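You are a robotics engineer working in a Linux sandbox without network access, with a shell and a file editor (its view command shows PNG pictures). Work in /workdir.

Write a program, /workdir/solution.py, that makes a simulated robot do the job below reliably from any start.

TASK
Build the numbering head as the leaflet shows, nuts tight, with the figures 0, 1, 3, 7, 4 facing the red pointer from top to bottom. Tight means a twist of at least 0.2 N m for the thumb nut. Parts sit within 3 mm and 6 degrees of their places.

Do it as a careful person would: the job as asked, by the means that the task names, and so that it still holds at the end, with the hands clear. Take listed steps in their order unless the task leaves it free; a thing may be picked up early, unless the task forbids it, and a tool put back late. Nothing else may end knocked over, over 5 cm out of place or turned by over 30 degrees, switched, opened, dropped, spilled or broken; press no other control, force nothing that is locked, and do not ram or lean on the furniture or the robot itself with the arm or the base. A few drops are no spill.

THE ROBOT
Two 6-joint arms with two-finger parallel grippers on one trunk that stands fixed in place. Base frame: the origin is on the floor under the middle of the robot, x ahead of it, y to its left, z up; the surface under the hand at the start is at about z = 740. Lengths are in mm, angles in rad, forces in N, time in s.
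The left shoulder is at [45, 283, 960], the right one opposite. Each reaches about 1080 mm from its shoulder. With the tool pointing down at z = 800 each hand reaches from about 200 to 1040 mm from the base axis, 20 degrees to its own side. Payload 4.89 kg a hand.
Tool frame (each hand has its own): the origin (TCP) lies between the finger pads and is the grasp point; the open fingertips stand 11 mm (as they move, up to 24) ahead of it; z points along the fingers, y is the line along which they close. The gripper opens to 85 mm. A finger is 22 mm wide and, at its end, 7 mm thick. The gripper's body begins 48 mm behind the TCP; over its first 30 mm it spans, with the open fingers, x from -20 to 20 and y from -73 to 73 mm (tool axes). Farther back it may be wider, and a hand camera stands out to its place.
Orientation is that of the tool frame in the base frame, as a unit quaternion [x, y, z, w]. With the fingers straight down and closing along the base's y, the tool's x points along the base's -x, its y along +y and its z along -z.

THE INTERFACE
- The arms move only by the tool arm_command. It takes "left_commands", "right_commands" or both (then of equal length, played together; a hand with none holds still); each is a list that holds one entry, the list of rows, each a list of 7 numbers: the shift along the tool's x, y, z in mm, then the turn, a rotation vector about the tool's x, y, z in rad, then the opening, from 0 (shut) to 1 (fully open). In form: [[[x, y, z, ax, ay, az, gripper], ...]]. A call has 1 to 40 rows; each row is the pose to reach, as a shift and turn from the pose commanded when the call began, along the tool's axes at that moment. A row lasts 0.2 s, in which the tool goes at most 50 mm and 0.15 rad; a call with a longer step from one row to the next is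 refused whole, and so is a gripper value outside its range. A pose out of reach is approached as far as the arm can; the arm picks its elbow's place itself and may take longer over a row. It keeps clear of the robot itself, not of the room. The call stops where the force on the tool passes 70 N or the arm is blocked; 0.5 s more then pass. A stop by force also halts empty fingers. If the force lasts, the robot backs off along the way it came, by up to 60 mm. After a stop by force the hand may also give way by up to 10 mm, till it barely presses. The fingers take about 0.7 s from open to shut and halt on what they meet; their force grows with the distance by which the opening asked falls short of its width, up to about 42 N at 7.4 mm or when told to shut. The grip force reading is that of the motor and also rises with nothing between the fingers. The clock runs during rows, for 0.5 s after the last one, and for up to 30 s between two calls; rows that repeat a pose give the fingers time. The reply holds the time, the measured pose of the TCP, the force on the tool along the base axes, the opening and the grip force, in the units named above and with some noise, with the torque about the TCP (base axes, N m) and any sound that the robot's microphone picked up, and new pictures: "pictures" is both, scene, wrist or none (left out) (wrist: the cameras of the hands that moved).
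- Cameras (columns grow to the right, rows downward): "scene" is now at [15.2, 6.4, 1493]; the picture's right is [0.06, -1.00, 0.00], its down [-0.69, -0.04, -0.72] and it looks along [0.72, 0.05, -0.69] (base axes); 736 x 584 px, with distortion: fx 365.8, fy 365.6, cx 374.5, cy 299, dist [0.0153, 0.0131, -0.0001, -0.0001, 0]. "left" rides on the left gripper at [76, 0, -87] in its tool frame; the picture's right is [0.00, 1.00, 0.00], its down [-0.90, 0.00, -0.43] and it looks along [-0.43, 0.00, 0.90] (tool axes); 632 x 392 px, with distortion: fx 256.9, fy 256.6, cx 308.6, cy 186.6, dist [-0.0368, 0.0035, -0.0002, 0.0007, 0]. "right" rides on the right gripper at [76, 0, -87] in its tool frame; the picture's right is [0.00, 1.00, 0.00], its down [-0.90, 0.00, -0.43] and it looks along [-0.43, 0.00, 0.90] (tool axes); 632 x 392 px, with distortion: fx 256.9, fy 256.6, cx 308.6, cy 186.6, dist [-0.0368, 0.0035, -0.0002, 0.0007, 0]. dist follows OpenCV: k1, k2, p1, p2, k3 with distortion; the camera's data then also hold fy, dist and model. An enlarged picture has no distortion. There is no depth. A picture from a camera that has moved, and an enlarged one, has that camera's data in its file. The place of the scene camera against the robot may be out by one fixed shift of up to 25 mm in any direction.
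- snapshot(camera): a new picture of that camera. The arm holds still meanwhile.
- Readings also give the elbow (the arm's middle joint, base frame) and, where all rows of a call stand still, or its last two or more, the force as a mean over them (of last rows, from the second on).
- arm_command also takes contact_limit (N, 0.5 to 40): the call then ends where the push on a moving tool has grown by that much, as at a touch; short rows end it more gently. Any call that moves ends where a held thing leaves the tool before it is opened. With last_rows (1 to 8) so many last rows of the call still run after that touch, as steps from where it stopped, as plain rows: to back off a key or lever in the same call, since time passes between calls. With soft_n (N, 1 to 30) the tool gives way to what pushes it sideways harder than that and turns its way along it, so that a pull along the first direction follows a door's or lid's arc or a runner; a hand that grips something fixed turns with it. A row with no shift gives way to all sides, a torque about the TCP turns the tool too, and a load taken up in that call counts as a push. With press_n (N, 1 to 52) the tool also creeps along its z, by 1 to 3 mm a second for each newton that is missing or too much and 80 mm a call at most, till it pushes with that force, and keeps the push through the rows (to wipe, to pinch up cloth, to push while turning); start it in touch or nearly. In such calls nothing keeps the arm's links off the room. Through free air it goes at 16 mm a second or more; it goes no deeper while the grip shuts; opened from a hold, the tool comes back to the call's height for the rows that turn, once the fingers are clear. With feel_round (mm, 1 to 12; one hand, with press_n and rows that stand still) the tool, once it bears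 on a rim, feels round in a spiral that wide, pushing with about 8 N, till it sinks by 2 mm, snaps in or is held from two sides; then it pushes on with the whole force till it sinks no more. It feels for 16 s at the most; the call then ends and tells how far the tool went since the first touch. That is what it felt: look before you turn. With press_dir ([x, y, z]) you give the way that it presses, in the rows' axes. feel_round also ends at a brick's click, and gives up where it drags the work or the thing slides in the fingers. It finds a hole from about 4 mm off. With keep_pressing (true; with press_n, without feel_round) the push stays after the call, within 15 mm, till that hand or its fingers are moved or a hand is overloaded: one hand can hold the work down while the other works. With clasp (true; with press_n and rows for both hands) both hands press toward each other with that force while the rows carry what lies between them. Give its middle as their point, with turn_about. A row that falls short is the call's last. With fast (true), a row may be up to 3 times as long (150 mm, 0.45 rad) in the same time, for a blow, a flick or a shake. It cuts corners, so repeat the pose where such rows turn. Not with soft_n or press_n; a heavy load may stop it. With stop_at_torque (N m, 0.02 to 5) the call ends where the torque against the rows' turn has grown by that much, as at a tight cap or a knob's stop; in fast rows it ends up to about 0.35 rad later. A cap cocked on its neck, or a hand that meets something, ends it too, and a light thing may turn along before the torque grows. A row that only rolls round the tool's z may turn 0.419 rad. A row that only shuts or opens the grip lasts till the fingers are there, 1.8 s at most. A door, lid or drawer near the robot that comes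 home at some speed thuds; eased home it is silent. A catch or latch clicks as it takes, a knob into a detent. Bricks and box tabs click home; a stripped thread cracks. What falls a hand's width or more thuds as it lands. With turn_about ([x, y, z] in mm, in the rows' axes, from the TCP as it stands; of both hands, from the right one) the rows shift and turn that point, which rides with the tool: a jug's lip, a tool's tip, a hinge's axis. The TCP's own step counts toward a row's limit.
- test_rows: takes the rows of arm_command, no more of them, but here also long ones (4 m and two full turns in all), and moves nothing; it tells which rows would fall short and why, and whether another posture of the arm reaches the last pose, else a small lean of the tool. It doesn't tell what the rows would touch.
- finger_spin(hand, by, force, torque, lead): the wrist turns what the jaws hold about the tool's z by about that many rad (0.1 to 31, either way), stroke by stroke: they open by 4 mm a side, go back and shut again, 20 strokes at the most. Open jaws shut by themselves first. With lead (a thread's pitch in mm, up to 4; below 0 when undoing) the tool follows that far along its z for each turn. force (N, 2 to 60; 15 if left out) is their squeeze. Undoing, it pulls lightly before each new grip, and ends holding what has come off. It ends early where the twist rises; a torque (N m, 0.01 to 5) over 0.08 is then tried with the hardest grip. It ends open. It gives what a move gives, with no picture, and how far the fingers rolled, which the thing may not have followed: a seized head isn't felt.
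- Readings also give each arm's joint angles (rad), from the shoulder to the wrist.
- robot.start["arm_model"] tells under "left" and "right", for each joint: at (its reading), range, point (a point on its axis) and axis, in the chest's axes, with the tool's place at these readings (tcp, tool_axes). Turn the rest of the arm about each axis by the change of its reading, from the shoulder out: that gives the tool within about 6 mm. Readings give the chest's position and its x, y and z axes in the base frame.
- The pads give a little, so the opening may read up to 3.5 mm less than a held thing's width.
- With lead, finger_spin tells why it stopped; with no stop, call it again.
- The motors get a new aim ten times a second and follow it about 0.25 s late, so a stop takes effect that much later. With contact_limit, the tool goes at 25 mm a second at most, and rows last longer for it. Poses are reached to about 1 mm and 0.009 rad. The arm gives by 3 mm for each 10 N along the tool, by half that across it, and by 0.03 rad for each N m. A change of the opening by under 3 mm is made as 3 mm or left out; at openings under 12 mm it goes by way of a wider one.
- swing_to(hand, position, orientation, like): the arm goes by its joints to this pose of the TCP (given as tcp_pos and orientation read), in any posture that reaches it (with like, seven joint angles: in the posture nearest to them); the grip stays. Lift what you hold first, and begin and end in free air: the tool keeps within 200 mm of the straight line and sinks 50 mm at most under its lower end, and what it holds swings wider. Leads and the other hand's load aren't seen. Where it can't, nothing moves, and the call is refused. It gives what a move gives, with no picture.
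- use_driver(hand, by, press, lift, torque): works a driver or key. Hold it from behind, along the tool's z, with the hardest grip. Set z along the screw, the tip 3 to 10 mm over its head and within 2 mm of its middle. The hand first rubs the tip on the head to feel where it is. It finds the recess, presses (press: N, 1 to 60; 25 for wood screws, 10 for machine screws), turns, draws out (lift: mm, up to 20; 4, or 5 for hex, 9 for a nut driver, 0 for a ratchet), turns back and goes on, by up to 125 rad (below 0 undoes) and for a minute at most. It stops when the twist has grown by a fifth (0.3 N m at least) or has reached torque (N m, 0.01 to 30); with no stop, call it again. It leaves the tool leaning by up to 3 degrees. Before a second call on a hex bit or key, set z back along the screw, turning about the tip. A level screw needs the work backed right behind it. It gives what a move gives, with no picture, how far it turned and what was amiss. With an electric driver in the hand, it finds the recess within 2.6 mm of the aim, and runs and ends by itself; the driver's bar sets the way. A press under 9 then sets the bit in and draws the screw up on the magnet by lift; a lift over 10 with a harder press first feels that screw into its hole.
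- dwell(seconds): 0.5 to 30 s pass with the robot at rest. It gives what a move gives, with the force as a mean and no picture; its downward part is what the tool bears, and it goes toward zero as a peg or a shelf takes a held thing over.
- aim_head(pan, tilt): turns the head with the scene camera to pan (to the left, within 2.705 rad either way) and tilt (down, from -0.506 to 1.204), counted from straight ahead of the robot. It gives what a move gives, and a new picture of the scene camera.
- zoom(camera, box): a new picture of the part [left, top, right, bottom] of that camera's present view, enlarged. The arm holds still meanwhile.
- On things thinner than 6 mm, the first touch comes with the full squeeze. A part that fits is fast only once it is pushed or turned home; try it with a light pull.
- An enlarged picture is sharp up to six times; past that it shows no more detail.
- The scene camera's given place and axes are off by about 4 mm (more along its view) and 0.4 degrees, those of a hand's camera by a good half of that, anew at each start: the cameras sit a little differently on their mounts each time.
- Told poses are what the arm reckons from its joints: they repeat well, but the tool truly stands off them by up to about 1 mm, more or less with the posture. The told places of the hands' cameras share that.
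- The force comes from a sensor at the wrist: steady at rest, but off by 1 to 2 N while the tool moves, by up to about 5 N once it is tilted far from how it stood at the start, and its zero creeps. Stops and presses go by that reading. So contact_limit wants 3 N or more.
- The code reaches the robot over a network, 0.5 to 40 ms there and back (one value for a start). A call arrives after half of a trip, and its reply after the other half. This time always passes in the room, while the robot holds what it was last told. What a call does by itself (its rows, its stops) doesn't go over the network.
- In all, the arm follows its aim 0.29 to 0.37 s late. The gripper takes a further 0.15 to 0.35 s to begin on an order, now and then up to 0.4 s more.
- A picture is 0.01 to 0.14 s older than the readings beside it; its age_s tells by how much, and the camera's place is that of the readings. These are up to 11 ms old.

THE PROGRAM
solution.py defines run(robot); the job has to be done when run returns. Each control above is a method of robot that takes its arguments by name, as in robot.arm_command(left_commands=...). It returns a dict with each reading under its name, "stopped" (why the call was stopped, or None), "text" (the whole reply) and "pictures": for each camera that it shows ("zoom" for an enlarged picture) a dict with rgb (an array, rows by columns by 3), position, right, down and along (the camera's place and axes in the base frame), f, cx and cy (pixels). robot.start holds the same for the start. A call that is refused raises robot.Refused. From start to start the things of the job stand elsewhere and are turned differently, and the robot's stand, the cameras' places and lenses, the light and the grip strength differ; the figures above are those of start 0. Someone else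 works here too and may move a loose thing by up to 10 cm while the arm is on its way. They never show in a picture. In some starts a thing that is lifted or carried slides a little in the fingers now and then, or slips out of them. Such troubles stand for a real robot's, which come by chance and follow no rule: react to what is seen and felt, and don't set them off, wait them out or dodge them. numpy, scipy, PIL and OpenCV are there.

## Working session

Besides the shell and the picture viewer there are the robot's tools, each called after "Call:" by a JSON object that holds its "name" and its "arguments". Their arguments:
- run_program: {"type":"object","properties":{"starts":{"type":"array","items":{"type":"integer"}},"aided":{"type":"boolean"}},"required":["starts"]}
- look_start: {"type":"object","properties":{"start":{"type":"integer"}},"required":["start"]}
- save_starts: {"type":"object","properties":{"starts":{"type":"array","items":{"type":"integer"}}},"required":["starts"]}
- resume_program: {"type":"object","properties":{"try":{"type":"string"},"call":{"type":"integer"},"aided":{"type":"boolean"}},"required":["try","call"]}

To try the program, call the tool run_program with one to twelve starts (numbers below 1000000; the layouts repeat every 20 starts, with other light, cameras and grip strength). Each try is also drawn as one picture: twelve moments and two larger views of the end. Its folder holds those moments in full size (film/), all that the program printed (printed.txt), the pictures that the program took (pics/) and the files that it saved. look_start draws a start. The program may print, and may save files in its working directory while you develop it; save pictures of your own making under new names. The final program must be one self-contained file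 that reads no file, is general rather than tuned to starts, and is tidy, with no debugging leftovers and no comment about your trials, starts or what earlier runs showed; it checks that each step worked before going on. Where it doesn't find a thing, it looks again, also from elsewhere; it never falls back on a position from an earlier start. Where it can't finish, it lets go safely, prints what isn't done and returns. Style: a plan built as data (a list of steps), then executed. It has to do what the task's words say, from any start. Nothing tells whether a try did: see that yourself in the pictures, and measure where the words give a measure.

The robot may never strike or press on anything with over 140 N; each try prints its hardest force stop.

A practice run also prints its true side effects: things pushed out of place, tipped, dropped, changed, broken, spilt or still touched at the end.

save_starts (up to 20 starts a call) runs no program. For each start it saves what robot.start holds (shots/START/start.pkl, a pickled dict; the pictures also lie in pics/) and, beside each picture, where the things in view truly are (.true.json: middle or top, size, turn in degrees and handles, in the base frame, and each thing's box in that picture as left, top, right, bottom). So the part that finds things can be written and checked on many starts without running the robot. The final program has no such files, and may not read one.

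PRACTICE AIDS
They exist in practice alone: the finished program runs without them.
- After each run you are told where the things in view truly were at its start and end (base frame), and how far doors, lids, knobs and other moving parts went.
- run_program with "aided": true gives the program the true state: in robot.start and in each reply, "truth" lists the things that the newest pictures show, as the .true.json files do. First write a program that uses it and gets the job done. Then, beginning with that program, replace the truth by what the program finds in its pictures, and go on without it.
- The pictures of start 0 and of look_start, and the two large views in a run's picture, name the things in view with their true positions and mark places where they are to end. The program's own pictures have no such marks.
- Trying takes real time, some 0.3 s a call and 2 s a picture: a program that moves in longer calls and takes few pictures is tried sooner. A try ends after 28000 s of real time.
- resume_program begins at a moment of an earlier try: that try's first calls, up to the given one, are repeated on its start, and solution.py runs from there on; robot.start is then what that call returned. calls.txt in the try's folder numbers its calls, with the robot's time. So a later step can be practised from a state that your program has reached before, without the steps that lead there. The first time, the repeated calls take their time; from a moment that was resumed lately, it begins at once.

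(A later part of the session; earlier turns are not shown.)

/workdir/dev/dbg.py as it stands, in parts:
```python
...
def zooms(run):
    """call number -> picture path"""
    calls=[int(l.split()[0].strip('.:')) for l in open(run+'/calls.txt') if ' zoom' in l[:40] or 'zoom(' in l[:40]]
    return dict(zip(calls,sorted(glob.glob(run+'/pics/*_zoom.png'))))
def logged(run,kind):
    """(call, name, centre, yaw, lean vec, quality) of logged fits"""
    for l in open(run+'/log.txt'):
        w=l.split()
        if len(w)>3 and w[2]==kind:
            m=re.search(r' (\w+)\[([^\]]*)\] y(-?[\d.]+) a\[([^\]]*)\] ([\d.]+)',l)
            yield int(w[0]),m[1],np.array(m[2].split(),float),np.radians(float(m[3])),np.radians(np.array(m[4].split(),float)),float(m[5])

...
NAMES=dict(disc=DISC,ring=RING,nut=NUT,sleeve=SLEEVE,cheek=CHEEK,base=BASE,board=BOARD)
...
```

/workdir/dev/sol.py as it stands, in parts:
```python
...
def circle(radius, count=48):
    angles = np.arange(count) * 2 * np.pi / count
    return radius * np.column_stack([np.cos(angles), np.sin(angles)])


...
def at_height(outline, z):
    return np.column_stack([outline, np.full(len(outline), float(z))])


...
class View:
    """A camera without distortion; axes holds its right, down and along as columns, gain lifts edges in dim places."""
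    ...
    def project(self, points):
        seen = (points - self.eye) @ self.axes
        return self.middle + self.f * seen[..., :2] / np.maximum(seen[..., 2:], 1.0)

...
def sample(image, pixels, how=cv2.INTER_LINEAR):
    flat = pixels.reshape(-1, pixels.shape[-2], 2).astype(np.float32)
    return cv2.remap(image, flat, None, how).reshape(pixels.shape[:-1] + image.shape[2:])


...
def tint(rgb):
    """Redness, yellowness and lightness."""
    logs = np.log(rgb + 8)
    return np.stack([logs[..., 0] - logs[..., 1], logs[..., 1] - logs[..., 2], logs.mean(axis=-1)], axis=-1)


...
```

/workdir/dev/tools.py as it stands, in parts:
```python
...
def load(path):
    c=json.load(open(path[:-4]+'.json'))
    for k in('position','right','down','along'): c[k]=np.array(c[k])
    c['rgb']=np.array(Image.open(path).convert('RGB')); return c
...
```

Call:
{"name": "run_program", "arguments": {"starts": [0,2,5,7,11,13,16,18]}}

```text
start 0: the program ran to its end; ended at 1068 s after 615 calls; force stops 0; side effects: none; picture: runs/021_start0/film.png
truly, at the start (base frame, mm): numbering head base middle [748.0, -120.0, 805.0], turned -82.0 degrees; spacer ring middle [819.0, -249.0, 758.0], turned -87.0 degrees; figure disc middle [658.0, 210.0, 746.0], turned 67.0 degrees; spacer ring middle [879.0, -246.0, 758.0], turned -87.0 degrees; figure disc middle [772.0, 165.0, 746.0], turned 72.0 degrees; spacer ring middle [939.0, -243.0, 758.0], turned -87.0 degrees; figure disc middle [659.0, 300.0, 746.0], turned -170.0 degrees; spacer ring middle [999.0, -239.0, 758.0], turned -87.0 degrees; figure disc middle [718.0, 32.0, 746.0], turned -57.0 degrees; spacer ring middle [1059.0, -236.0, 758.0], turned -87.0 degrees; figure disc middle [699.0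, 493.0, 746.0], turned -139.0 degrees; distance sleeve middle [863.0, -26.0, 795.0], turned -98.0 degrees; top cheek middle [638.0, 104.0, 744.0], turned 155.0 degrees; thumb nut middle [654.0, -322.0, 747.0], turned -171.0 degrees; thumb nut middle [703.0, -353.0, 747.0], turned -111.0 degrees; spacer board middle [939.0, -243.0, 748.0], turned -87.0 degrees
truly, at the end (base frame, mm): numbering head base middle [748.0, -120.0, 805.0], turned -82.0 degrees; spacer ring middle [734.0, -122.0, 760.0], turned -78.0 degrees; figure disc middle [619.0, 79.0, 754.0], turned -48.0 degrees; spacer ring middle [734.0, -122.0, 778.0], turned -83.0 degrees; figure disc middle [734.0, -122.0, 823.0], turned -118.0 degrees; figure disc middle [734.0, -122.0, 769.0], turned 133.0 degrees; figure disc middle [734.0, -121.0, 805.0], turned 170.0 degrees; spacer ring middle [969.0, -204.0, 748.0], turned -86.0 degrees; figure disc middle [734.0, -121.0, 787.0], turned 25.0 degrees; distance sleeve middle [863.0, -26.0, 795.0], turned -98.0 degrees; top cheek middle [638.0, 104.0, 744.0], turned 155.0 degrees; thumb nut middle [654.0, -322.0, 747.0], turned -171.0 degrees; thumb nut middle [703.0, -353.0, 747.0], turned -111.0 degrees
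put on the ring under figure 4: let go on purpose
put on the disc with figure 4: let go on purpose
put on the disc with figure 4: no way to grip the figure disc
put on the ring under figure 7: let go on purpose
put on the disc with figure 7: let go on purpose
put on the ring under figure 3: let go on purpose
put on the ring under figure 3: no way to grip the spacer ring
put on the disc with figure 3: let go on purpose
put on the ring under figure 1: let go on purpose
put on the ring under figure 1: no way to grip the spacer ring
put on the ring under figure 1: no way to grip the spacer ring
put on the ring under figure 1: no way to grip the spacer ring
put on the ring under figure 1: no way to grip the spacer ring
put on the disc with figure 1: let go on purpose
put on the ring under figure 0: no way to grip the spacer ring
put on the ring under figure 0: no way to grip the spacer ring
put on the ring under figure 0: no way to grip the spacer ring
put on the ring under figure 0: no way to grip the spacer ring
put on the ring under figure 0: no way to grip the spacer ring
put on the ring under figure 0: no way to grip the spacer ring
put on the ring under figure 0: no way to grip the spacer ring
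Not done: put on the ring under figure 0; put on the disc with figure 0; put on the sleeve; check the top disc; put on the top cheek; put on the rear nut; tighten the rear nut; put on the front nut; tighten the front nut

start 2: the program ran to its end; ended at 641 s after 401 calls; force stops 0; side effects: none; picture: runs/021_start2/film.png
truly, at the start (base frame, mm): numbering head base middle [823.0, -78.0, 805.0], turned -30.0 degrees; spacer ring middle [686.0, -350.0, 758.0], turned -85.0 degrees; figure disc middle [781.0, 153.0, 746.0], turned -11.0 degrees; spacer ring middle [745.0, -344.0, 758.0], turned -85.0 degrees; figure disc middle [736.0, 231.0, 746.0], turned -178.0 degrees; spacer ring middle [805.0, -338.0, 758.0], turned -85.0 degrees; figure disc middle [662.0, -16.0, 746.0], turned -122.0 degrees; spacer ring middle [865.0, -333.0, 758.0], turned -85.0 degrees; figure disc middle [922.0, 231.0, 746.0], turned 163.0 degrees; spacer ring middle [925.0, -327.0, 758.0], turned -85.0 degrees; figure disc middle [811.0, 336.0, 746.0], turned -50.0 degrees; distance sleeve middle [865.0, -220.0, 795.0], turned -99.0 degrees; top cheek middle [659.0, -125.0, 744.0], turned 29.0 degrees; thumb nut middle [785.0, -214.0, 747.0], turned 47.0 degrees; thumb nut middle [782.0, -504.0, 747.0], turned 35.0 degrees; spacer board middle [805.0, -338.0, 748.0], turned -85.0 degrees
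truly, at the end (base frame, mm): numbering head base middle [823.0, -78.0, 805.0], turned -30.0 degrees; spacer ring middle [816.0, -90.0, 760.0], turned -89.0 degrees; figure disc middle [781.0, 153.0, 746.0], turned -11.0 degrees; spacer ring middle [753.0, -322.0, 750.0], turned -86.0 degrees; figure disc middle [815.0, -90.0, 782.0], turned 78.0 degrees; spacer ring middle [805.0, -338.0, 758.0], turned -85.0 degrees; figure disc middle [815.0, -90.0, 769.0], turned -173.0 degrees; spacer ring middle [865.0, -333.0, 758.0], turned -85.0 degrees; figure disc middle [922.0, 231.0, 746.0], turned 163.0 degrees; spacer ring middle [925.0, -327.0, 758.0], turned -85.0 degrees; figure disc middle [811.0, 336.0, 746.0], turned -50.0 degrees; distance sleeve middle [865.0, -220.0, 795.0], turned -99.0 degrees; top cheek middle [659.0, -125.0, 744.0], turned 29.0 degrees; thumb nut middle [785.0, -214.0, 747.0], turned 47.0 degrees; thumb nut middle [782.0, -504.0, 747.0], turned 35.0 degrees
put on the ring under figure 4: let go on purpose
put on the disc with figure 4: let go on purpose
put on the ring under figure 7: let go on purpose
put on the ring under figure 7: no way to grip the spacer ring
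put on the disc with figure 7: let go on purpose
put on the disc with figure 7: the figure disc doesn't sit right
put on the disc with figure 7: the figure disc doesn't sit right
put on the disc with figure 7: the figure disc doesn't sit right
put on the disc with figure 7: the figure disc doesn't sit right
put on the disc with figure 7: the figure disc doesn't sit right
put on the disc with figure 7: the figure disc doesn't sit right
Not done: put on the disc with figure 7; put on the ring under figure 3; put on the disc with figure 3; put on the ring under figure 1; put on the disc with figure 1; put on the ring under figure 0; put on the disc with figure 0; put on the sleeve; check the top disc; put on the top cheek; put on the rear nut; tighten the rear nut; put on the front nut; tighten the front nut

start 5: the program ran to its end; ended at 738 s after 434 calls; force stops 0; side effects: none; picture: runs/021_start5/film.png
truly, at the start (base frame, mm): numbering head base middle [748.0, -114.0, 805.0], turned 4.0 degrees; spacer ring middle [687.0, -371.0, 758.0], turned -83.0 degrees; figure disc middle [873.0, -101.0, 746.0], turned -17.0 degrees; spacer ring middle [747.0, -364.0, 758.0], turned -83.0 degrees; figure disc middle [879.0, -8.0, 746.0], turned -95.0 degrees; spacer ring middle [807.0, -358.0, 758.0], turned -83.0 degrees; figure disc middle [808.0, 69.0, 746.0], turned -65.0 degrees; spacer ring middle [866.0, -351.0, 758.0], turned -83.0 degrees; figure disc middle [881.0, 208.0, 746.0], turned -77.0 degrees; spacer ring middle [926.0, -344.0, 758.0], turned -83.0 degrees; figure disc middle [740.0, 242.0, 746.0], turned -46.0 degrees; distance sleeve middle [828.0, -260.0, 795.0], turned -99.0 degrees; top cheek middle [692.0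, -242.0, 744.0], turned 143.0 degrees; thumb nut middle [870.0, -528.0, 747.0], turned -100.0 degrees; thumb nut middle [1018.0, -323.0, 747.0], turned -125.0 degrees
truly, at the end (base frame, mm): numbering head base middle [748.0, -114.0, 805.0], turned 4.0 degrees; spacer ring middle [749.0, -128.0, 760.0], turned -59.0 degrees; figure disc middle [873.0, -101.0, 746.0], turned -17.0 degrees; spacer ring middle [740.0, -212.0, 746.0], turned -24.0 degrees; figure disc middle [879.0, -8.0, 746.0], turned -95.0 degrees; spacer ring middle [807.0, -358.0, 758.0], turned -83.0 degrees; figure disc middle [748.0, -128.0, 782.0], turned 112.0 degrees; spacer ring middle [866.0, -351.0, 758.0], turned -83.0 degrees; figure disc middle [881.0, 208.0, 746.0], turned -77.0 degrees; spacer ring middle [926.0, -344.0, 758.0], turned -83.0 degrees; figure disc middle [748.0, -128.0, 769.0], turned -109.0 degrees; distance sleeve middle [828.0, -260.0, 795.0], turned -99.0 degrees; top cheek middle [692.0, -242.0, 744.0], turned 143.0 degrees; thumb nut middle [870.0, -528.0, 747.0], turned -100.0 degrees; thumb nut middle [1018.0, -323.0, 747.0], turned -125.0 degrees
put on the ring under figure 4: let go on purpose
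put on the disc with figure 4: the figure disc isn't where it was
put on the disc with figure 4: let go on purpose
put on the ring under figure 7: let go on purpose
put on the ring under figure 7: no way to grip the spacer ring
put on the disc with figure 7: let go on purpose
put on the disc with figure 7: the figure disc doesn't sit right
put on the disc with figure 7: the figure disc doesn't sit right
put on the disc with figure 7: the figure disc doesn't sit right
put on the disc with figure 7: the figure disc doesn't sit right
put on the disc with figure 7: the figure disc doesn't sit right
put on the disc with figure 7: the figure disc doesn't sit right
Not done: put on the disc with figure 7; put on the ring under figure 3; put on the disc with figure 3; put on the ring under figure 1; put on the disc with figure 1; put on the ring under figure 0; put on the disc with figure 0; put on the sleeve; check the top disc; put on the top cheek; put on the rear nut; tighten the rear nut; put on the front nut; tighten the front nut

start 7: the program ran to its end; ended at 706 s after 429 calls; force stops 0; side effects: none; picture: runs/021_start7/film.png
truly, at the start (base frame, mm): numbering head base middle [821.0, 110.0, 805.0], turned -21.0 degrees; spacer ring middle [774.0, -212.0, 758.0], turned -84.0 degrees; figure disc middle [742.0, 400.0, 746.0], turned 162.0 degrees; spacer ring middle [833.0, -206.0, 758.0], turned -84.0 degrees; figure disc middle [874.0, 404.0, 746.0], turned -93.0 degrees; spacer ring middle [893.0, -200.0, 758.0], turned -84.0 degrees; figure disc middle [812.0, 523.0, 746.0], turned -117.0 degrees; spacer ring middle [953.0, -194.0, 758.0], turned -84.0 degrees; figure disc middle [854.0, 261.0, 746.0], turned -42.0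 degrees; spacer ring middle [1012.0, -188.0, 758.0], turned -84.0 degrees; figure disc middle [668.0, 149.0, 746.0], turned 152.0 degrees; distance sleeve middle [874.0, -13.0, 795.0], turned -89.0 degrees; top cheek middle [786.0, -33.0, 744.0], turned 61.0 degrees; thumb nut middle [890.0, -342.0, 747.0], turned 27.0 degrees; thumb nut middle [805.0, -122.0, 747.0], turned 5.0 degrees; spacer board middle [893.0, -200.0, 748.0], turned -84.0 degrees
truly, at the end (base frame, mm): 
put on the ring under figure 4: let go on purpose
put on the ring under figure 4: no way to grip the spacer ring
put on the ring under figure 4: the spacer ring isn't where it was
put on the disc with figure 4: let go on purpose
put on the ring under figure 7: no way to grip the spacer ring
put on the disc with figure 7: let go on purpose
put on the disc with figure 7: the figure disc isn't between the pads
put on the disc with figure 7: the figure disc doesn't sit right
put on the disc with figure 7: the figure disc doesn't sit right
put on the disc with figure 7: the figure disc doesn't sit right
put on the disc with figure 7: the figure disc doesn't sit right
put on the disc with figure 7: the figure disc doesn't sit right
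Not done: put on the disc with figure 7; put on the ring under figure 3; put on the disc with figure 3; put on the ring under figure 1; put on the disc with figure 1; put on the ring under figure 0; put on the disc with figure 0; put on the sleeve; check the top disc; put on the top cheek; put on the rear nut; tighten the rear nut; put on the front nut; tighten the front nut

start 11: the program ran to its end; ended at 693 s after 389 calls; force stops 0; side effects: none; picture: runs/021_start11/film.png
truly, at the start (base frame, mm): numbering head base middle [804.0, 45.0, 805.0], turned 88.0 degrees; spacer ring middle [770.0, -184.0, 758.0], turned -90.0 degrees; figure disc middle [721.0, 401.0, 746.0], turned -49.0 degrees; spacer ring middle [830.0, -185.0, 758.0], turned -90.0 degrees; figure disc middle [766.0, 178.0, 746.0], turned 105.0 degrees; spacer ring middle [890.0, -185.0, 758.0], turned -90.0 degrees; figure disc middle [917.0, 189.0, 746.0], turned 80.0 degrees; spacer ring middle [950.0, -185.0, 758.0], turned -90.0 degrees; figure disc middle [836.0, 259.0, 746.0], turned 150.0 degrees; spacer ring middle [1010.0, -186.0, 758.0], turned -90.0 degrees; figure disc middle [836.0, 450.0, 746.0], turned -97.0 degrees; distance sleeve middle [921.0, -34.0, 795.0], turned -82.0 degrees; top cheek middle [891.0, -117.0, 744.0], turned 92.0 degrees; thumb nut middle [734.0, -107.0, 747.0], turned -142.0 degrees; thumb nut middle [1026.0, -366.0, 747.0], turned 33.0 degrees
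truly, at the end (base frame, mm): numbering head base middle [804.0, 45.0, 805.0], turned 88.0 degrees; spacer ring middle [903.0, 93.0, 742.0], turned -160.0 degrees; figure disc middle [818.0, 45.0, 769.0], turned -56.0 degrees; spacer ring middle [818.0, 45.0, 760.0], turned -73.0 degrees; figure disc middle [818.0, 45.0, 782.0], turned -164.0 degrees; spacer ring middle [818.0, 45.0, 791.0], turned -91.0 degrees; figure disc middle [917.0, 189.0, 746.0], turned 80.0 degrees; spacer ring middle [950.0, -185.0, 758.0], turned -90.0 degrees; figure disc middle [836.0, 259.0, 746.0], turned 150.0 degrees; spacer ring middle [1010.0, -186.0, 758.0], turned -90.0 degrees; figure disc middle [836.0, 450.0, 746.0], turned -97.0 degrees; distance sleeve middle [921.0, -34.0, 795.0], turned -82.0 degrees; top cheek middle [891.0, -117.0, 744.0], turned 92.0 degrees; thumb nut middle [734.0, -107.0, 747.0], turned -142.0 degrees; thumb nut middle [1026.0, -366.0, 747.0], turned 33.0 degrees
put on the ring under figure 4: let go on purpose
put on the ring under figure 4: the spacer ring slipped out of the fingers
put on the disc with figure 4: let go on purpose
put on the ring under figure 7: let go on purpose
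put on the ring under figure 7: the spacer ring isn't between the pads
put on the disc with figure 7: let go on purpose
put on the disc with figure 7: the figure disc doesn't sit right
put on the ring under figure 3: let go on purpose
put on the ring under figure 3: the spacer ring isn't between the pads
put on the ring under figure 3: no way to grip the spacer ring
put on the ring under figure 3: no way to grip the spacer ring
put on the ring under figure 3: no way to grip the spacer ring
put on the ring under figure 3: no way to grip the spacer ring
put on the ring under figure 3: no way to grip the spacer ring
Not done: put on the ring under figure 3; put on the disc with figure 3; put on the ring under figure 1; put on the disc with figure 1; put on the ring under figure 0; put on the disc with figure 0; put on the sleeve; check the top disc; put on the top cheek; put on the rear nut; tighten the rear nut; put on the front nut; tighten the front nut

start 13: the program ran to its end; ended at 1680 s after 784 calls; force stops 0; side effects: nh disc0 was dropped, not set down; nh disc1 was dropped, not set down; picture: runs/021_start13/film.png
truly, at the start (base frame, mm): numbering head base middle [817.0, 73.0, 805.0], turned 108.0 degrees; spacer ring middle [745.0, -235.0, 758.0], turned -104.0 degrees; figure disc middle [690.0, 43.0, 746.0], turned 150.0 degrees; spacer ring middle [803.0, -249.0, 758.0], turned -104.0 degrees; figure disc middle [732.0, 425.0, 746.0], turned -26.0 degrees; spacer ring middle [861.0, -264.0, 758.0], turned -104.0 degrees; figure disc middle [887.0, 279.0, 746.0], turned -17.0 degrees; spacer ring middle [919.0, -279.0, 758.0], turned -104.0 degrees; figure disc middle [740.0, 211.0, 746.0], turned 28.0 degrees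; spacer ring middle [977.0, -293.0, 758.0], turned -104.0 degrees; figure disc middle [895.0, 420.0, 746.0], turned 84.0 degrees; distance sleeve middle [901.0, -129.0, 795.0], turned -82.0 degrees; top cheek middle [828.0, -76.0, 744.0], turned 17.0 degrees; thumb nut middle [1086.0, -189.0, 747.0], turned -170.0 degrees; thumb nut middle [746.0, -109.0, 747.0], turned -156.0 degrees; spacer board middle [861.0, -264.0, 748.0], turned -104.0 degrees
truly, at the end (base frame, mm): numbering head base middle [817.0, 73.0, 805.0], turned 108.0 degrees; spacer ring middle [831.0, 77.0, 760.0], turned -100.0 degrees; figure disc middle [830.0, 77.0, 841.0], turned 108.0 degrees; spacer ring middle [830.0, 77.0, 778.0], turned -97.0 degrees; figure disc middle [831.0, 77.0, 787.0], turned -143.0 degrees; spacer ring middle [830.0, 77.0, 796.0], turned -95.0 degrees; figure disc middle [830.0, 77.0, 805.0], turned 0.0 degrees; spacer ring middle [831.0, 77.0, 814.0], turned -130.0 degrees; figure disc middle [830.0, 77.0, 769.0], turned -36.0 degrees; spacer ring middle [830.0, 77.0, 832.0], turned -79.0 degrees; figure disc middle [831.0, 77.0, 823.0], turned 73.0 degrees; distance sleeve middle [779.0, 59.0, 803.0], turned -62.0 degrees; top cheek middle [804.0, 68.0, 851.0], turned 108.0 degrees; thumb nut middle [830.0, 77.0, 862.0], turned -84.0 degrees; thumb nut middle [779.0, 60.0, 863.0], turned 172.0 degrees
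put on the ring under figure 4: let go on purpose
put on the disc with figure 4: let go on purpose
put on the disc with figure 4: the figure disc isn't between the pads
put on the disc with figure 4: the figure disc isn't where it was
put on the ring under figure 7: let go on purpose
put on the disc with figure 7: let go on purpose
put on the ring under figure 3: let go on purpose
put on the disc with figure 3: let go on purpose
put on the ring under figure 1: let go on purpose
put on the disc with figure 1: let go on purpose
put on the ring under figure 0: let go on purpose
put on the disc with figure 0: the figure disc isn't between the pads
put on the disc with figure 0: the figure disc isn't between the pads
put on the disc with figure 0: let go on purpose
put on the sleeve: let go on purpose
put on the top cheek: let go on purpose
put on the rear nut: let go on purpose
put on the front nut: let go on purpose
The numbering head is built and both nuts are tight.

start 16: the program ran to its end; ended at 224 s after 123 calls; force stops 0; side effects: none; picture: runs/021_start16/film.png
truly, at the start (base frame, mm): numbering head base middle [844.0, -29.0, 805.0], turned -143.0 degrees; spacer ring middle [694.0, -281.0, 758.0], turned -86.0 degrees; figure disc middle [665.0, 277.0, 746.0], turned -20.0 degrees; spacer ring middle [754.0, -278.0, 758.0], turned -86.0 degrees; figure disc middle [647.0, 193.0, 746.0], turned 179.0 degrees; spacer ring middle [813.0, -274.0, 758.0], turned -86.0 degrees; figure disc middle [681.0, -94.0, 746.0], turned 107.0 degrees; spacer ring middle [873.0, -270.0, 758.0], turned -86.0 degrees; figure disc middle [837.0, 158.0, 746.0], turned -94.0 degrees; spacer ring middle [933.0, -266.0, 758.0], turned -86.0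 degrees; figure disc middle [843.0, 288.0, 746.0], turned 101.0 degrees; distance sleeve middle [766.0, -182.0, 795.0], turned -103.0 degrees; top cheek middle [721.0, 67.0, 744.0], turned 17.0 degrees; thumb nut middle [607.0, -248.0, 747.0], turned -122.0 degrees; thumb nut middle [1013.0, -254.0, 747.0], turned -171.0 degrees; spacer board middle [813.0, -274.0, 748.0], turned -86.0 degrees
truly, at the end (base frame, mm): numbering head base middle [844.0, -29.0, 805.0], turned -143.0 degrees; spacer ring middle [693.0, -282.0, 758.0], turned -86.0 degrees; figure disc middle [665.0, 277.0, 746.0], turned -20.0 degrees; spacer ring middle [836.0, -18.0, 760.0], turned -125.0 degrees; figure disc middle [880.0, -18.0, 764.0], turned 90.0 degrees; spacer ring middle [813.0, -274.0, 758.0], turned -86.0 degrees; figure disc middle [681.0, -94.0, 746.0], turned 107.0 degrees; spacer ring middle [873.0, -270.0, 758.0], turned -86.0 degrees; figure disc middle [837.0, 158.0, 746.0], turned -94.0 degrees; spacer ring middle [933.0, -266.0, 758.0], turned -86.0 degrees; figure disc middle [843.0, 288.0, 746.0], turned 101.0 degrees; distance sleeve middle [766.0, -182.0, 795.0], turned -103.0 degrees; top cheek middle [721.0, 67.0, 744.0], turned 17.0 degrees; thumb nut middle [607.0, -248.0, 747.0], turned -122.0 degrees
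put on the ring under figure 4: let go on purpose
put on the disc with figure 4: let go on purpose
put on the disc with figure 4: no way to grip the figure disc
put on the disc with figure 4: arm_command was refused: row 1 steps farther than a row can; nothing moved
put on the disc with figure 4: the right arm didn't get there
put on the disc with figure 4: the right arm didn't get there
put on the disc with figure 4: the right arm didn't get there
put on the disc with figure 4: the right arm didn't get there
take the hands away: the right arm didn't get there
take the hands away: the right arm didn't get there
take the hands away: the right arm didn't get there
take the hands away: the right arm didn't get there
take the hands away: the right arm didn't get there
take the hands away: the right arm didn't get there
take the hands away: the right arm didn't get there
Not done: put on the disc with figure 4; put on the ring under figure 7; put on the disc with figure 7; put on the ring under figure 3; put on the disc with figure 3; put on the ring under figure 1; put on the disc with figure 1; put on the ring under figure 0; put on the disc with figure 0; put on the sleeve; check the top disc; put on the top cheek; put on the rear nut; tighten the rear nut; put on the front nut; tighten the front nut

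start 18: the program ran to its end; ended at 656 s after 388 calls; force stops 0; side effects: none; picture: runs/021_start18/film.png
truly, at the start (base frame, mm): numbering head base middle [782.0, -159.0, 805.0], turned -86.0 degrees; spacer ring middle [703.0, -295.0, 758.0], turned -91.0 degrees; figure disc middle [867.0, 142.0, 746.0], turned 47.0 degrees; spacer ring middle [763.0, -297.0, 758.0], turned -91.0 degrees; figure disc middle [893.0, -30.0, 746.0], turned -74.0 degrees; spacer ring middle [823.0, -298.0, 758.0], turned -91.0 degrees; figure disc middle [768.0, 325.0, 746.0], turned -133.0 degrees; spacer ring middle [883.0, -300.0, 758.0], turned -91.0 degrees; figure disc middle [851.0, 236.0, 746.0], turned -101.0 degrees; spacer ring middle [943.0, -301.0, 758.0], turned -91.0 degrees; figure disc middle [1068.0, 299.0, 746.0], turned -109.0 degrees; distance sleeve middle [933.0, -196.0, 795.0], turned -78.0 degrees; top cheek middle [927.0, -127.0, 744.0], turned 104.0 degrees; thumb nut middle [911.0, -465.0, 747.0], turned 114.0 degrees; thumb nut middle [709.0, -466.0, 747.0], turned 180.0 degrees; spacer board middle [823.0, -298.0, 748.0], turned -91.0 degrees
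truly, at the end (base frame, mm): numbering head base middle [782.0, -159.0, 805.0], turned -86.0 degrees; spacer ring middle [769.0, -160.0, 760.0], turned -65.0 degrees; figure disc middle [768.0, -160.0, 782.0], turned 22.0 degrees; spacer ring middle [821.0, -262.0, 748.0], turned -81.0 degrees; figure disc middle [893.0, -30.0, 746.0], turned -74.0 degrees; spacer ring middle [823.0, -298.0, 758.0], turned -91.0 degrees; figure disc middle [768.0, -160.0, 769.0], turned 135.0 degrees; spacer ring middle [883.0, -300.0, 758.0], turned -91.0 degrees; figure disc middle [823.0, 160.0, 746.0], turned -67.0 degrees; spacer ring middle [943.0, -301.0, 758.0], turned -91.0 degrees; figure disc middle [1068.0, 299.0, 746.0], turned -109.0 degrees; distance sleeve middle [933.0, -196.0, 795.0], turned -78.0 degrees; top cheek middle [927.0, -127.0, 744.0], turned 104.0 degrees; thumb nut middle [911.0, -465.0, 747.0], turned 114.0 degrees; thumb nut middle [709.0, -466.0, 747.0], turned 180.0 degrees
put on the ring under figure 4: let go on purpose
put on the disc with figure 4: let go on purpose
put on the ring under figure 7: let go on purpose
put on the disc with figure 7: let go on purpose
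put on the disc with figure 7: the figure disc isn't between the pads
put on the disc with figure 7: the figure disc doesn't sit right
put on the disc with figure 7: the figure disc doesn't sit right
put on the disc with figure 7: the figure disc doesn't sit right
put on the disc with figure 7: the figure disc doesn't sit right
put on the disc with figure 7: the figure disc doesn't sit right
Not done: put on the disc with figure 7; put on the ring under figure 3; put on the disc with figure 3; put on the ring under figure 1; put on the disc with figure 1; put on the ring under figure 0; put on the disc with figure 0; put on the sleeve; check the top disc; put on the top cheek; put on the rear nut; tighten the rear nut; put on the front nut; tighten the front nut
```

```bash
cd /workdir && cat runs/01[4-8]_*/printed.txt runs/020_*/printed.txt | sed 's/.*: //' | sort | uniq -c | sort -rn | head -20; for n in 2 5 7 11 18; do awk '/STEP put on the ring under figure 7/,/STEP put on the disc with figure 7/' runs/021_start$n/log.txt | grep " seat " | cut -c1-140; done; sed -n '/DROP figure/,$p' runs/021_start16/log.txt | cut -c1-170 | head -40
```

```text
     29 The numbering head is built and both nuts are tight.
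     13 the base isn't where it was
     10 the thumb nut isn't where it was
      8 the figure disc slipped out of the fingers
      7 the thumb nut slipped out of the fingers
      6 the figure disc isn't where it was
      5 the arm was blocked (forearm on something outside); the commanded pose is now the measured one
      4 the nut isn't tight on the cheek
      3 no way to grip the top cheek
      2 the top cheek slipped out of the fingers
      2 the top cheek can't go to its post as it is held
      2 the figure disc can't go to its post as it is held
      2 the arm was blocked; the commanded pose is now the measured one
      1 tighten the rear nut; put on the front nut; tighten the front nut
      1 the top cheek isn't where it was
      1 the thumb nut can't go to its post as it is held
      1 the distance sleeve isn't seen in the fingers
      1 put on the top cheek; put on the rear nut; tighten the rear nut; put on the front nut; tighten the front nut
      1 put on the front nut; tighten the front nut
      1 put on the disc with figure 7; put on the ring under figure 3; put on the disc with figure 3; put on the ring under figure 1; put on the disc with figure 1; put on the ring under figure 0; put on the disc with figure 0; put on the sleeve; put on the top cheek; put on the rear nut; tighten the rear nut; put on the front nut; tighten the front nut
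127 t235 seat ring[815.68 -90.37 778.97] y-120.2 a[-0.2  0.1] 0.21 ring[816.23 -89.85 778.5 ] y-119.7 a[0. 0.]
128 t235 seat ring[815.54 -90.56 779.49] y-119.3 a[-0.  -0.2] 0.30 ring[816.23 -89.85 778.5 ] y-119.7 a[0. 0.]
131 t240 seat ring[816.34 -88.97 778.36] y-119.8 a[ 0.2 -0.2] 0.24 ring[816.63 -89.92 778.5 ] y-119.4 a[0. 0.]
132 t240 seat ring[816.13 -88.7  779.99] y-119.2 a[ 0.1 -0.2] 0.28 ring[816.63 -89.92 778.5 ] y-119.4 a[0. 0.]
144 t261 seat ring[815.5  -90.41 780.28] y-119.8 a[0.  0.1] 0.23 ring[816.25 -89.72 778.5 ] y-119.6 a[0. 0.]
145 t261 seat ring[815.46 -91.15 778.75] y-119.6 a[-0.3 -0.5] 0.43 ring[816.25 -89.72 778.5 ] y-119.6 a[0. 0.]
155 t293 seat ring[ 748.48 -128.52  777.71] y-85.7 a[-0.1 -0.1] 0.24 ring[ 748.79 -128.12  778.5 ] y-85.7 a[0. 0.]
156 t293 seat ring[ 748.01 -129.48  778.13] y-85.9 a[-0.1 -0.6] 0.39 ring[ 748.79 -128.12  778.5 ] y-85.7 a[0. 0.]
159 t298 seat ring[ 748.02 -127.43  780.77] y-86.1 a[-0.1 -0.2] 0.24 ring[ 748.74 -128.11  778.5 ] y-85.7 a[0. 0.]
160 t298 seat ring[ 747.59 -127.17  778.97] y-86.1 a[-0.5 -0.1] 0.41 ring[ 748.74 -128.11  778.5 ] y-85.7 a[0. 0.]
173 t325 seat ring[ 748.93 -128.62  777.89] y-85.7 a[-0.1 -0.3] 0.26 ring[ 749.   -128.13  778.5 ] y-85.7 a[0. 0.]
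174 t325 seat ring[ 748.43 -129.64  778.46] y-86.1 a[-0.3 -0.6] 0.39 ring[ 749.   -128.13  778.5 ] y-85.7 a[0. 0.]
177 t330 seat ring[ 747.9  -127.32  778.98] y-86.0 a[-0.5  0.2] 0.36 ring[ 748.88 -128.23  778.5 ] y-85.7 a[0. 0.]
178 t330 seat ring[ 747.67 -127.18  779.73] y-85.8 a[-0.3  0. ] 0.43 ring[ 748.88 -128.23  778.5 ] y-85.7 a[0. 0.]
169 t314 seat ring[816.12  96.11 777.42] y-110.7 a[-0. -0.] 0.19 ring[816.72  96.76 778.5 ] y-110.7 a[0. 0.]
170 t314 seat ring[816.08  95.49 779.4 ] y-110.7 a[-0.1  0.3] 0.28 ring[816.72  96.76 778.5 ] y-110.7 a[0. 0.]
173 t319 seat ring[815.58  97.52 778.7 ] y-111.3 a[-0.   0.1] 0.21 ring[815.9  97.  778.5] y-110.8 a[0. 0.]
174 t319 seat ring[815.04  98.64 780.16] y-111.0 a[-0.1  0.2] 0.45 ring[815.9  97.  778.5] y-110.8 a[0. 0.]
160 t301 seat ring[816.15  44.25 779.68] y-2.7 a[ 0. -0.] 0.24 ring[816.78  44.23 778.5 ] y-2.7 a[0. 0.]
161 t301 seat ring[815.19  43.72 779.1 ] y-2.6 a[-0.4 -0.4] 0.38 ring[816.78  44.23 778.5 ] y-2.7 a[0. 0.]
164 t306 seat ring[817.02  45.89 779.68] y-3.0 a[0.2 0.5] 0.37 ring[817.09  44.84 778.5 ] y-2.9 a[0. 0.]
165 t306 seat ring[816.8   46.41 781.41] y-3.0 a[0.  0.5] 0.52 ring[817.09  44.84 778.5 ] y-2.9 a[0. 0.]
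181 t340 seat ring[816.31  44.07 778.2 ] y-2.9 a[-0.   0.1] 0.23 ring[816.76  43.99 778.5 ] y-2.9 a[0. 0.]
182 t340 seat ring[815.    43.28 779.39] y-2.9 a[-0.4 -0.4] 0.40 ring[816.76  43.99 778.5 ] y-2.9 a[0. 0.]
185 t345 seat ring[817.6   46.08 779.53] y-2.9 a[0.  0.5] 0.38 ring[817.54  44.97 778.5 ] y-2.9 a[0. 0.]
186 t345 seat ring[817.45  46.46 780.65] y-2.9 a[0.  0.4] 0.48 ring[817.54  44.97 778.5 ] y-2.9 a[0. 0.]
132 t240 seat ring[ 768.85 -160.63  780.8 ] y-175.8 a[ 0.1 -0.3] 0.26 ring[ 768.9  -159.87  778.5 ] y-176.2 a[0. 0.]
133 t240 seat ring[ 768.7  -161.28  778.7 ] y-175.9 a[-0.1 -0.3] 0.43 ring[ 768.9  -159.87  778.5 ] y-176.2 a[0. 0.]
78 t157 DROP figure disc 26 27 [856.52 -33.93 918.45  -0.62   0.63]
79 t159 TROUBLE let go on purpose
84 t164 base base[844.81 -28.64 749.25] y126.5 a[-0.1 -0.2] 0.82
84 t164 survey base[844.81 -28.64 749.25] y126.5 a[-0.1 -0.2] leaflet[1012.81    0.    872.16] y0.0 a[-50.8   0. ] board[ 812.62 -274.52  744.  ] y3.7 a[0. 0.] disc[838.5
87 t174 base base[844.44 -30.42 750.68] y126.7 a[0.  0.1] 0.66
88 t174 seat disc[835.88 -18.06 771.  ] y-29.5 a[0.4 0.1] 0.14 disc[836.09 -18.92 769.5 ] y-17.3 a[0. 0.]
89 t174 seat disc[835.89 -18.87 817.45] y-16.7 a[0.1 0.2] 0.23 disc[836.09 -18.92 769.5 ] y-17.3 a[0. 0.]
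91 t179 base base[843.38 -29.84 749.34] y126.5 a[ 0.1 -0. ] 0.74
92 t179 seat disc[835.87 -19.27 769.36] y-16.9 a[-0.  -0.1] 0.13 disc[835.27 -18.63 769.5 ] y-17.5 a[0. 0.]
93 t179 seat disc[835.23 -19.7  857.57] y-4.2 a[0.  0.1] 0.21 disc[835.27 -18.63 769.5 ] y-17.5 a[0. 0.]
93 t179 TROUBLE no way to grip the figure disc
98 t186 base base[844.86 -28.65 749.19] y126.5 a[-0.1 -0.2] 0.82
98 t186 survey base[844.86 -28.65 749.19] y126.5 a[-0.1 -0.2] leaflet[1012.81    0.    872.16] y0.0 a[-50.8   0. ] board[ 812.62 -274.52  744.  ] y3.7 a[0. 0.] disc[838.6
100 t195 base base[844.44 -30.52 750.58] y126.6 a[-0.1  0.1] 0.66
101 t195 seat disc[836.25 -18.92 769.48] y-6.6 a[-0.3  0.1] 0.13 disc[835.96 -18.98 769.5 ] y-17.4 a[0. 0.]
102 t195 seat disc[836.28 -17.44 816.81] y-31.5 a[0.3 0.4] 0.24 disc[835.96 -18.98 769.5 ] y-17.4 a[0. 0.]
104 t200 base base[843.36 -29.57 749.33] y126.6 a[ 0.1 -0. ] 0.75
105 t200 seat disc[835.31 -18.48 770.82] y-5.6 a[ 0.1 -0.2] 0.15 disc[835.25 -18.37 769.5 ] y-17.4 a[0. 0.]
106 t200 seat disc[836.23 -19.13 826.41] y-16.9 a[-0.  -0.1] 0.20 disc[835.25 -18.37 769.5 ] y-17.4 a[0. 0.]
106 t200 grasp right [661.53 280.55 765.53  -0.32   0.63] 64.80 True
109 t208 read 0.8342875 0.33166903 0.3114879
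109 t208 part disc[662.79 276.65 747.74] y-110.4 a[0. 0.] 0.90
109 t208 grasp left [662.97 281.23 765.53  -1.61   0.63] 64.80 True
112 t213 TROUBLE arm_command was refused: row 1 steps farther than a row can; nothing moved
113 t214 TROUBLE the right arm didn't get there
114 t215 TROUBLE the right arm didn't get there
115 t216 TROUBLE the right arm didn't get there
116 t217 TROUBLE the right arm didn't get there
117 t218 TROUBLE the right arm didn't get there
118 t219 TROUBLE the right arm didn't get there
119 t220 TROUBLE the right arm didn't get there
120 t221 TROUBLE the right arm didn't get there
121 t222 TROUBLE the right arm didn't get there
122 t223 TROUBLE the right arm didn't get there
123 t224 TROUBLE the right arm didn't get there
```

```bash
cd /workdir && sed -n 106,114p runs/021_start16/calls.txt; cd dev; cat > t_ringcol.py <<'E'
from dbg import *
rows=[]
for run in sorted(glob.glob('/workdir/runs/01[78]_*')+glob.glob('/workdir/runs/02[01]_*')):
    z=zooms(run)
    for k,name,c,y,lean,q in logged(run,'seat'):
        if name in('ring','nut') and k in z:
            v=View(load(z[k])); sh=NAMES[name]
            pts=c+at_height(circle(10,24),sh.height/2); col=np.median(sample(v.smooth,v.project(pts)),axis=0)
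            rows.append((name,round(q,2),round(float(tint(col)[1]),2),col.astype(int),run[-11:],k))
for name in('ring','nut'):
    R=[r for r in rows if r[0]==name]
    print(name,len(R))
    print(' low yellow:',[(r[1],r[2]) for r in R if r[2]<0.45 and r[1]>0.35])
    print(' yellow, by quality:',[r[1:] for r in sorted((r for r in R if r[2]>=0.45),key=lambda r:r[1])[:8]])
    print(' good, by yellow:',[r[1:] for r in sorted((r for r in R if r[1]>0.55),key=lambda r:r[2])[:6]])
E
python3 t_ringcol.py
```

```text
106 200.2 s zoom
107 203.3 s arm_command
108 207.8 s arm_command
109 207.9 s zoom
110 211.2 s arm_command
111 213.4 s arm_command
112 214.4 s arm_command
113 215.3 s arm_command
114 216.3 s arm_command
ring 310
 low yellow: [(0.68, 0.4), (0.67, 0.44), (0.53, 0.44), (0.59, 0.05), (0.69, 0.06), (0.57, 0.16), (0.61, 0.14), (0.56, 0.24), (0.61, 0.25), (0.66, 0.41), (0.69, 0.16), (0.73, 0.35), (0.73, 0.13), (0.74, 0.39), (0.7, 0.07), (0.66, 0.32), (0.71, 0.12), (0.68, 0.31), (0.66, 0.33), (0.64, 0.41), (0.68, 0.15), (0.7, 0.31), (0.65, 0.4), (0.65, 0.05), (0.62, 0.16), (0.65, 0.16), (0.66, 0.24), (0.72, 0.42), (0.72, 0.22), (0.69, 0.43), (0.68, 0.0), (0.63, 0.3), (0.67, 0.14), (0.68, 0.23), (0.68, 0.42), (0.69, -0.02), (0.67, 0.12), (0.71, 0.26), (0.72, 0.43), (0.74, 0.42), (0.76, 0.32), (0.38, 0.06), (0.37, 0.05), (0.36, 0.05), (0.67, 0.44), (0.38, -0.03), (0.37, -0.02), (0.52, -0.02), (0.4, -0.03), (0.38, -0.03), (0.48, -0.02), (0.43, -0.0), (0.43, 0.08), (0.39, 0.07), (0.41, 0.07), (0.39, 0.08), (0.36, 0.08), (0.43, 0.08), (0.45, 0.0)]
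 yellow, by quality: [(0.38, 0.78, array([246, 214,  94]), '021_start11', 351), (0.41, 0.76, array([253, 228, 102]), '021_start11', 352), (0.55, 0.66, array([218, 169,  83]), '021_start13', 297), (0.55, 0.68, array([209, 166,  80]), '021_start13', 298), (0.63, 0.54, array([254, 254, 144]), '020_start20', 79), (0.63, 0.82, array([254, 229,  96]), '020_start20', 119), (0.64, 0.72, array([249, 219, 102]), '020_start41', 137), (0.66, 0.88, array([246, 202,  79]), '018_start32', 83)]
 good, by yellow: [(0.69, -0.02, array([244, 247, 251]), '020_start50', 43), (0.68, 0.0, array([254, 254, 254]), '020_start46', 43), (0.59, 0.05, array([ 97, 102,  96]), '018_start29', 43), (0.65, 0.05, array([ 97, 101,  95]), '020_start29', 43), (0.69, 0.06, array([91, 95, 89]), '018_start29', 44), (0.7, 0.07, array([250, 246, 228]), '018_start39', 43)]
nut 295
 low yellow: [(0.95, 0.11), (0.95, 0.02)]
 yellow, by quality: [(0.14, 1.1, array([145, 108,  30]), '018_start30', 291), (0.15, 0.65, array([135, 101,  49]), '018_start30', 292), (0.15, 0.9, array([118, 127,  47]), '020_start50', 316), (0.15, 1.08, array([132,  93,  26]), '021_start13', 695), (0.16, 0.93, array([146, 138,  49]), '020_start50', 317), (0.18, 1.09, array([175, 129,  38]), '017_start54', 316), (0.18, 0.99, array([157, 119,  39]), '017_start54', 373), (0.18, 0.58, array([47, 48, 24]), '018_start29', 341)]
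 good, by yellow: [(0.95, 0.02, array([254, 254, 248]), '021_start13', 770), (0.95, 0.11, array([254, 254, 227]), '020_start20', 344), (0.79, 0.55, array([128,  97,  52]), '018_start37', 322), (0.65, 0.56, array([182, 154,  85]), '018_start33', 337), (0.76, 0.64, array([92, 73, 35]), '020_start14', 319), (0.82, 0.72, array([100,  91,  40]), '020_start29', 399)]
```

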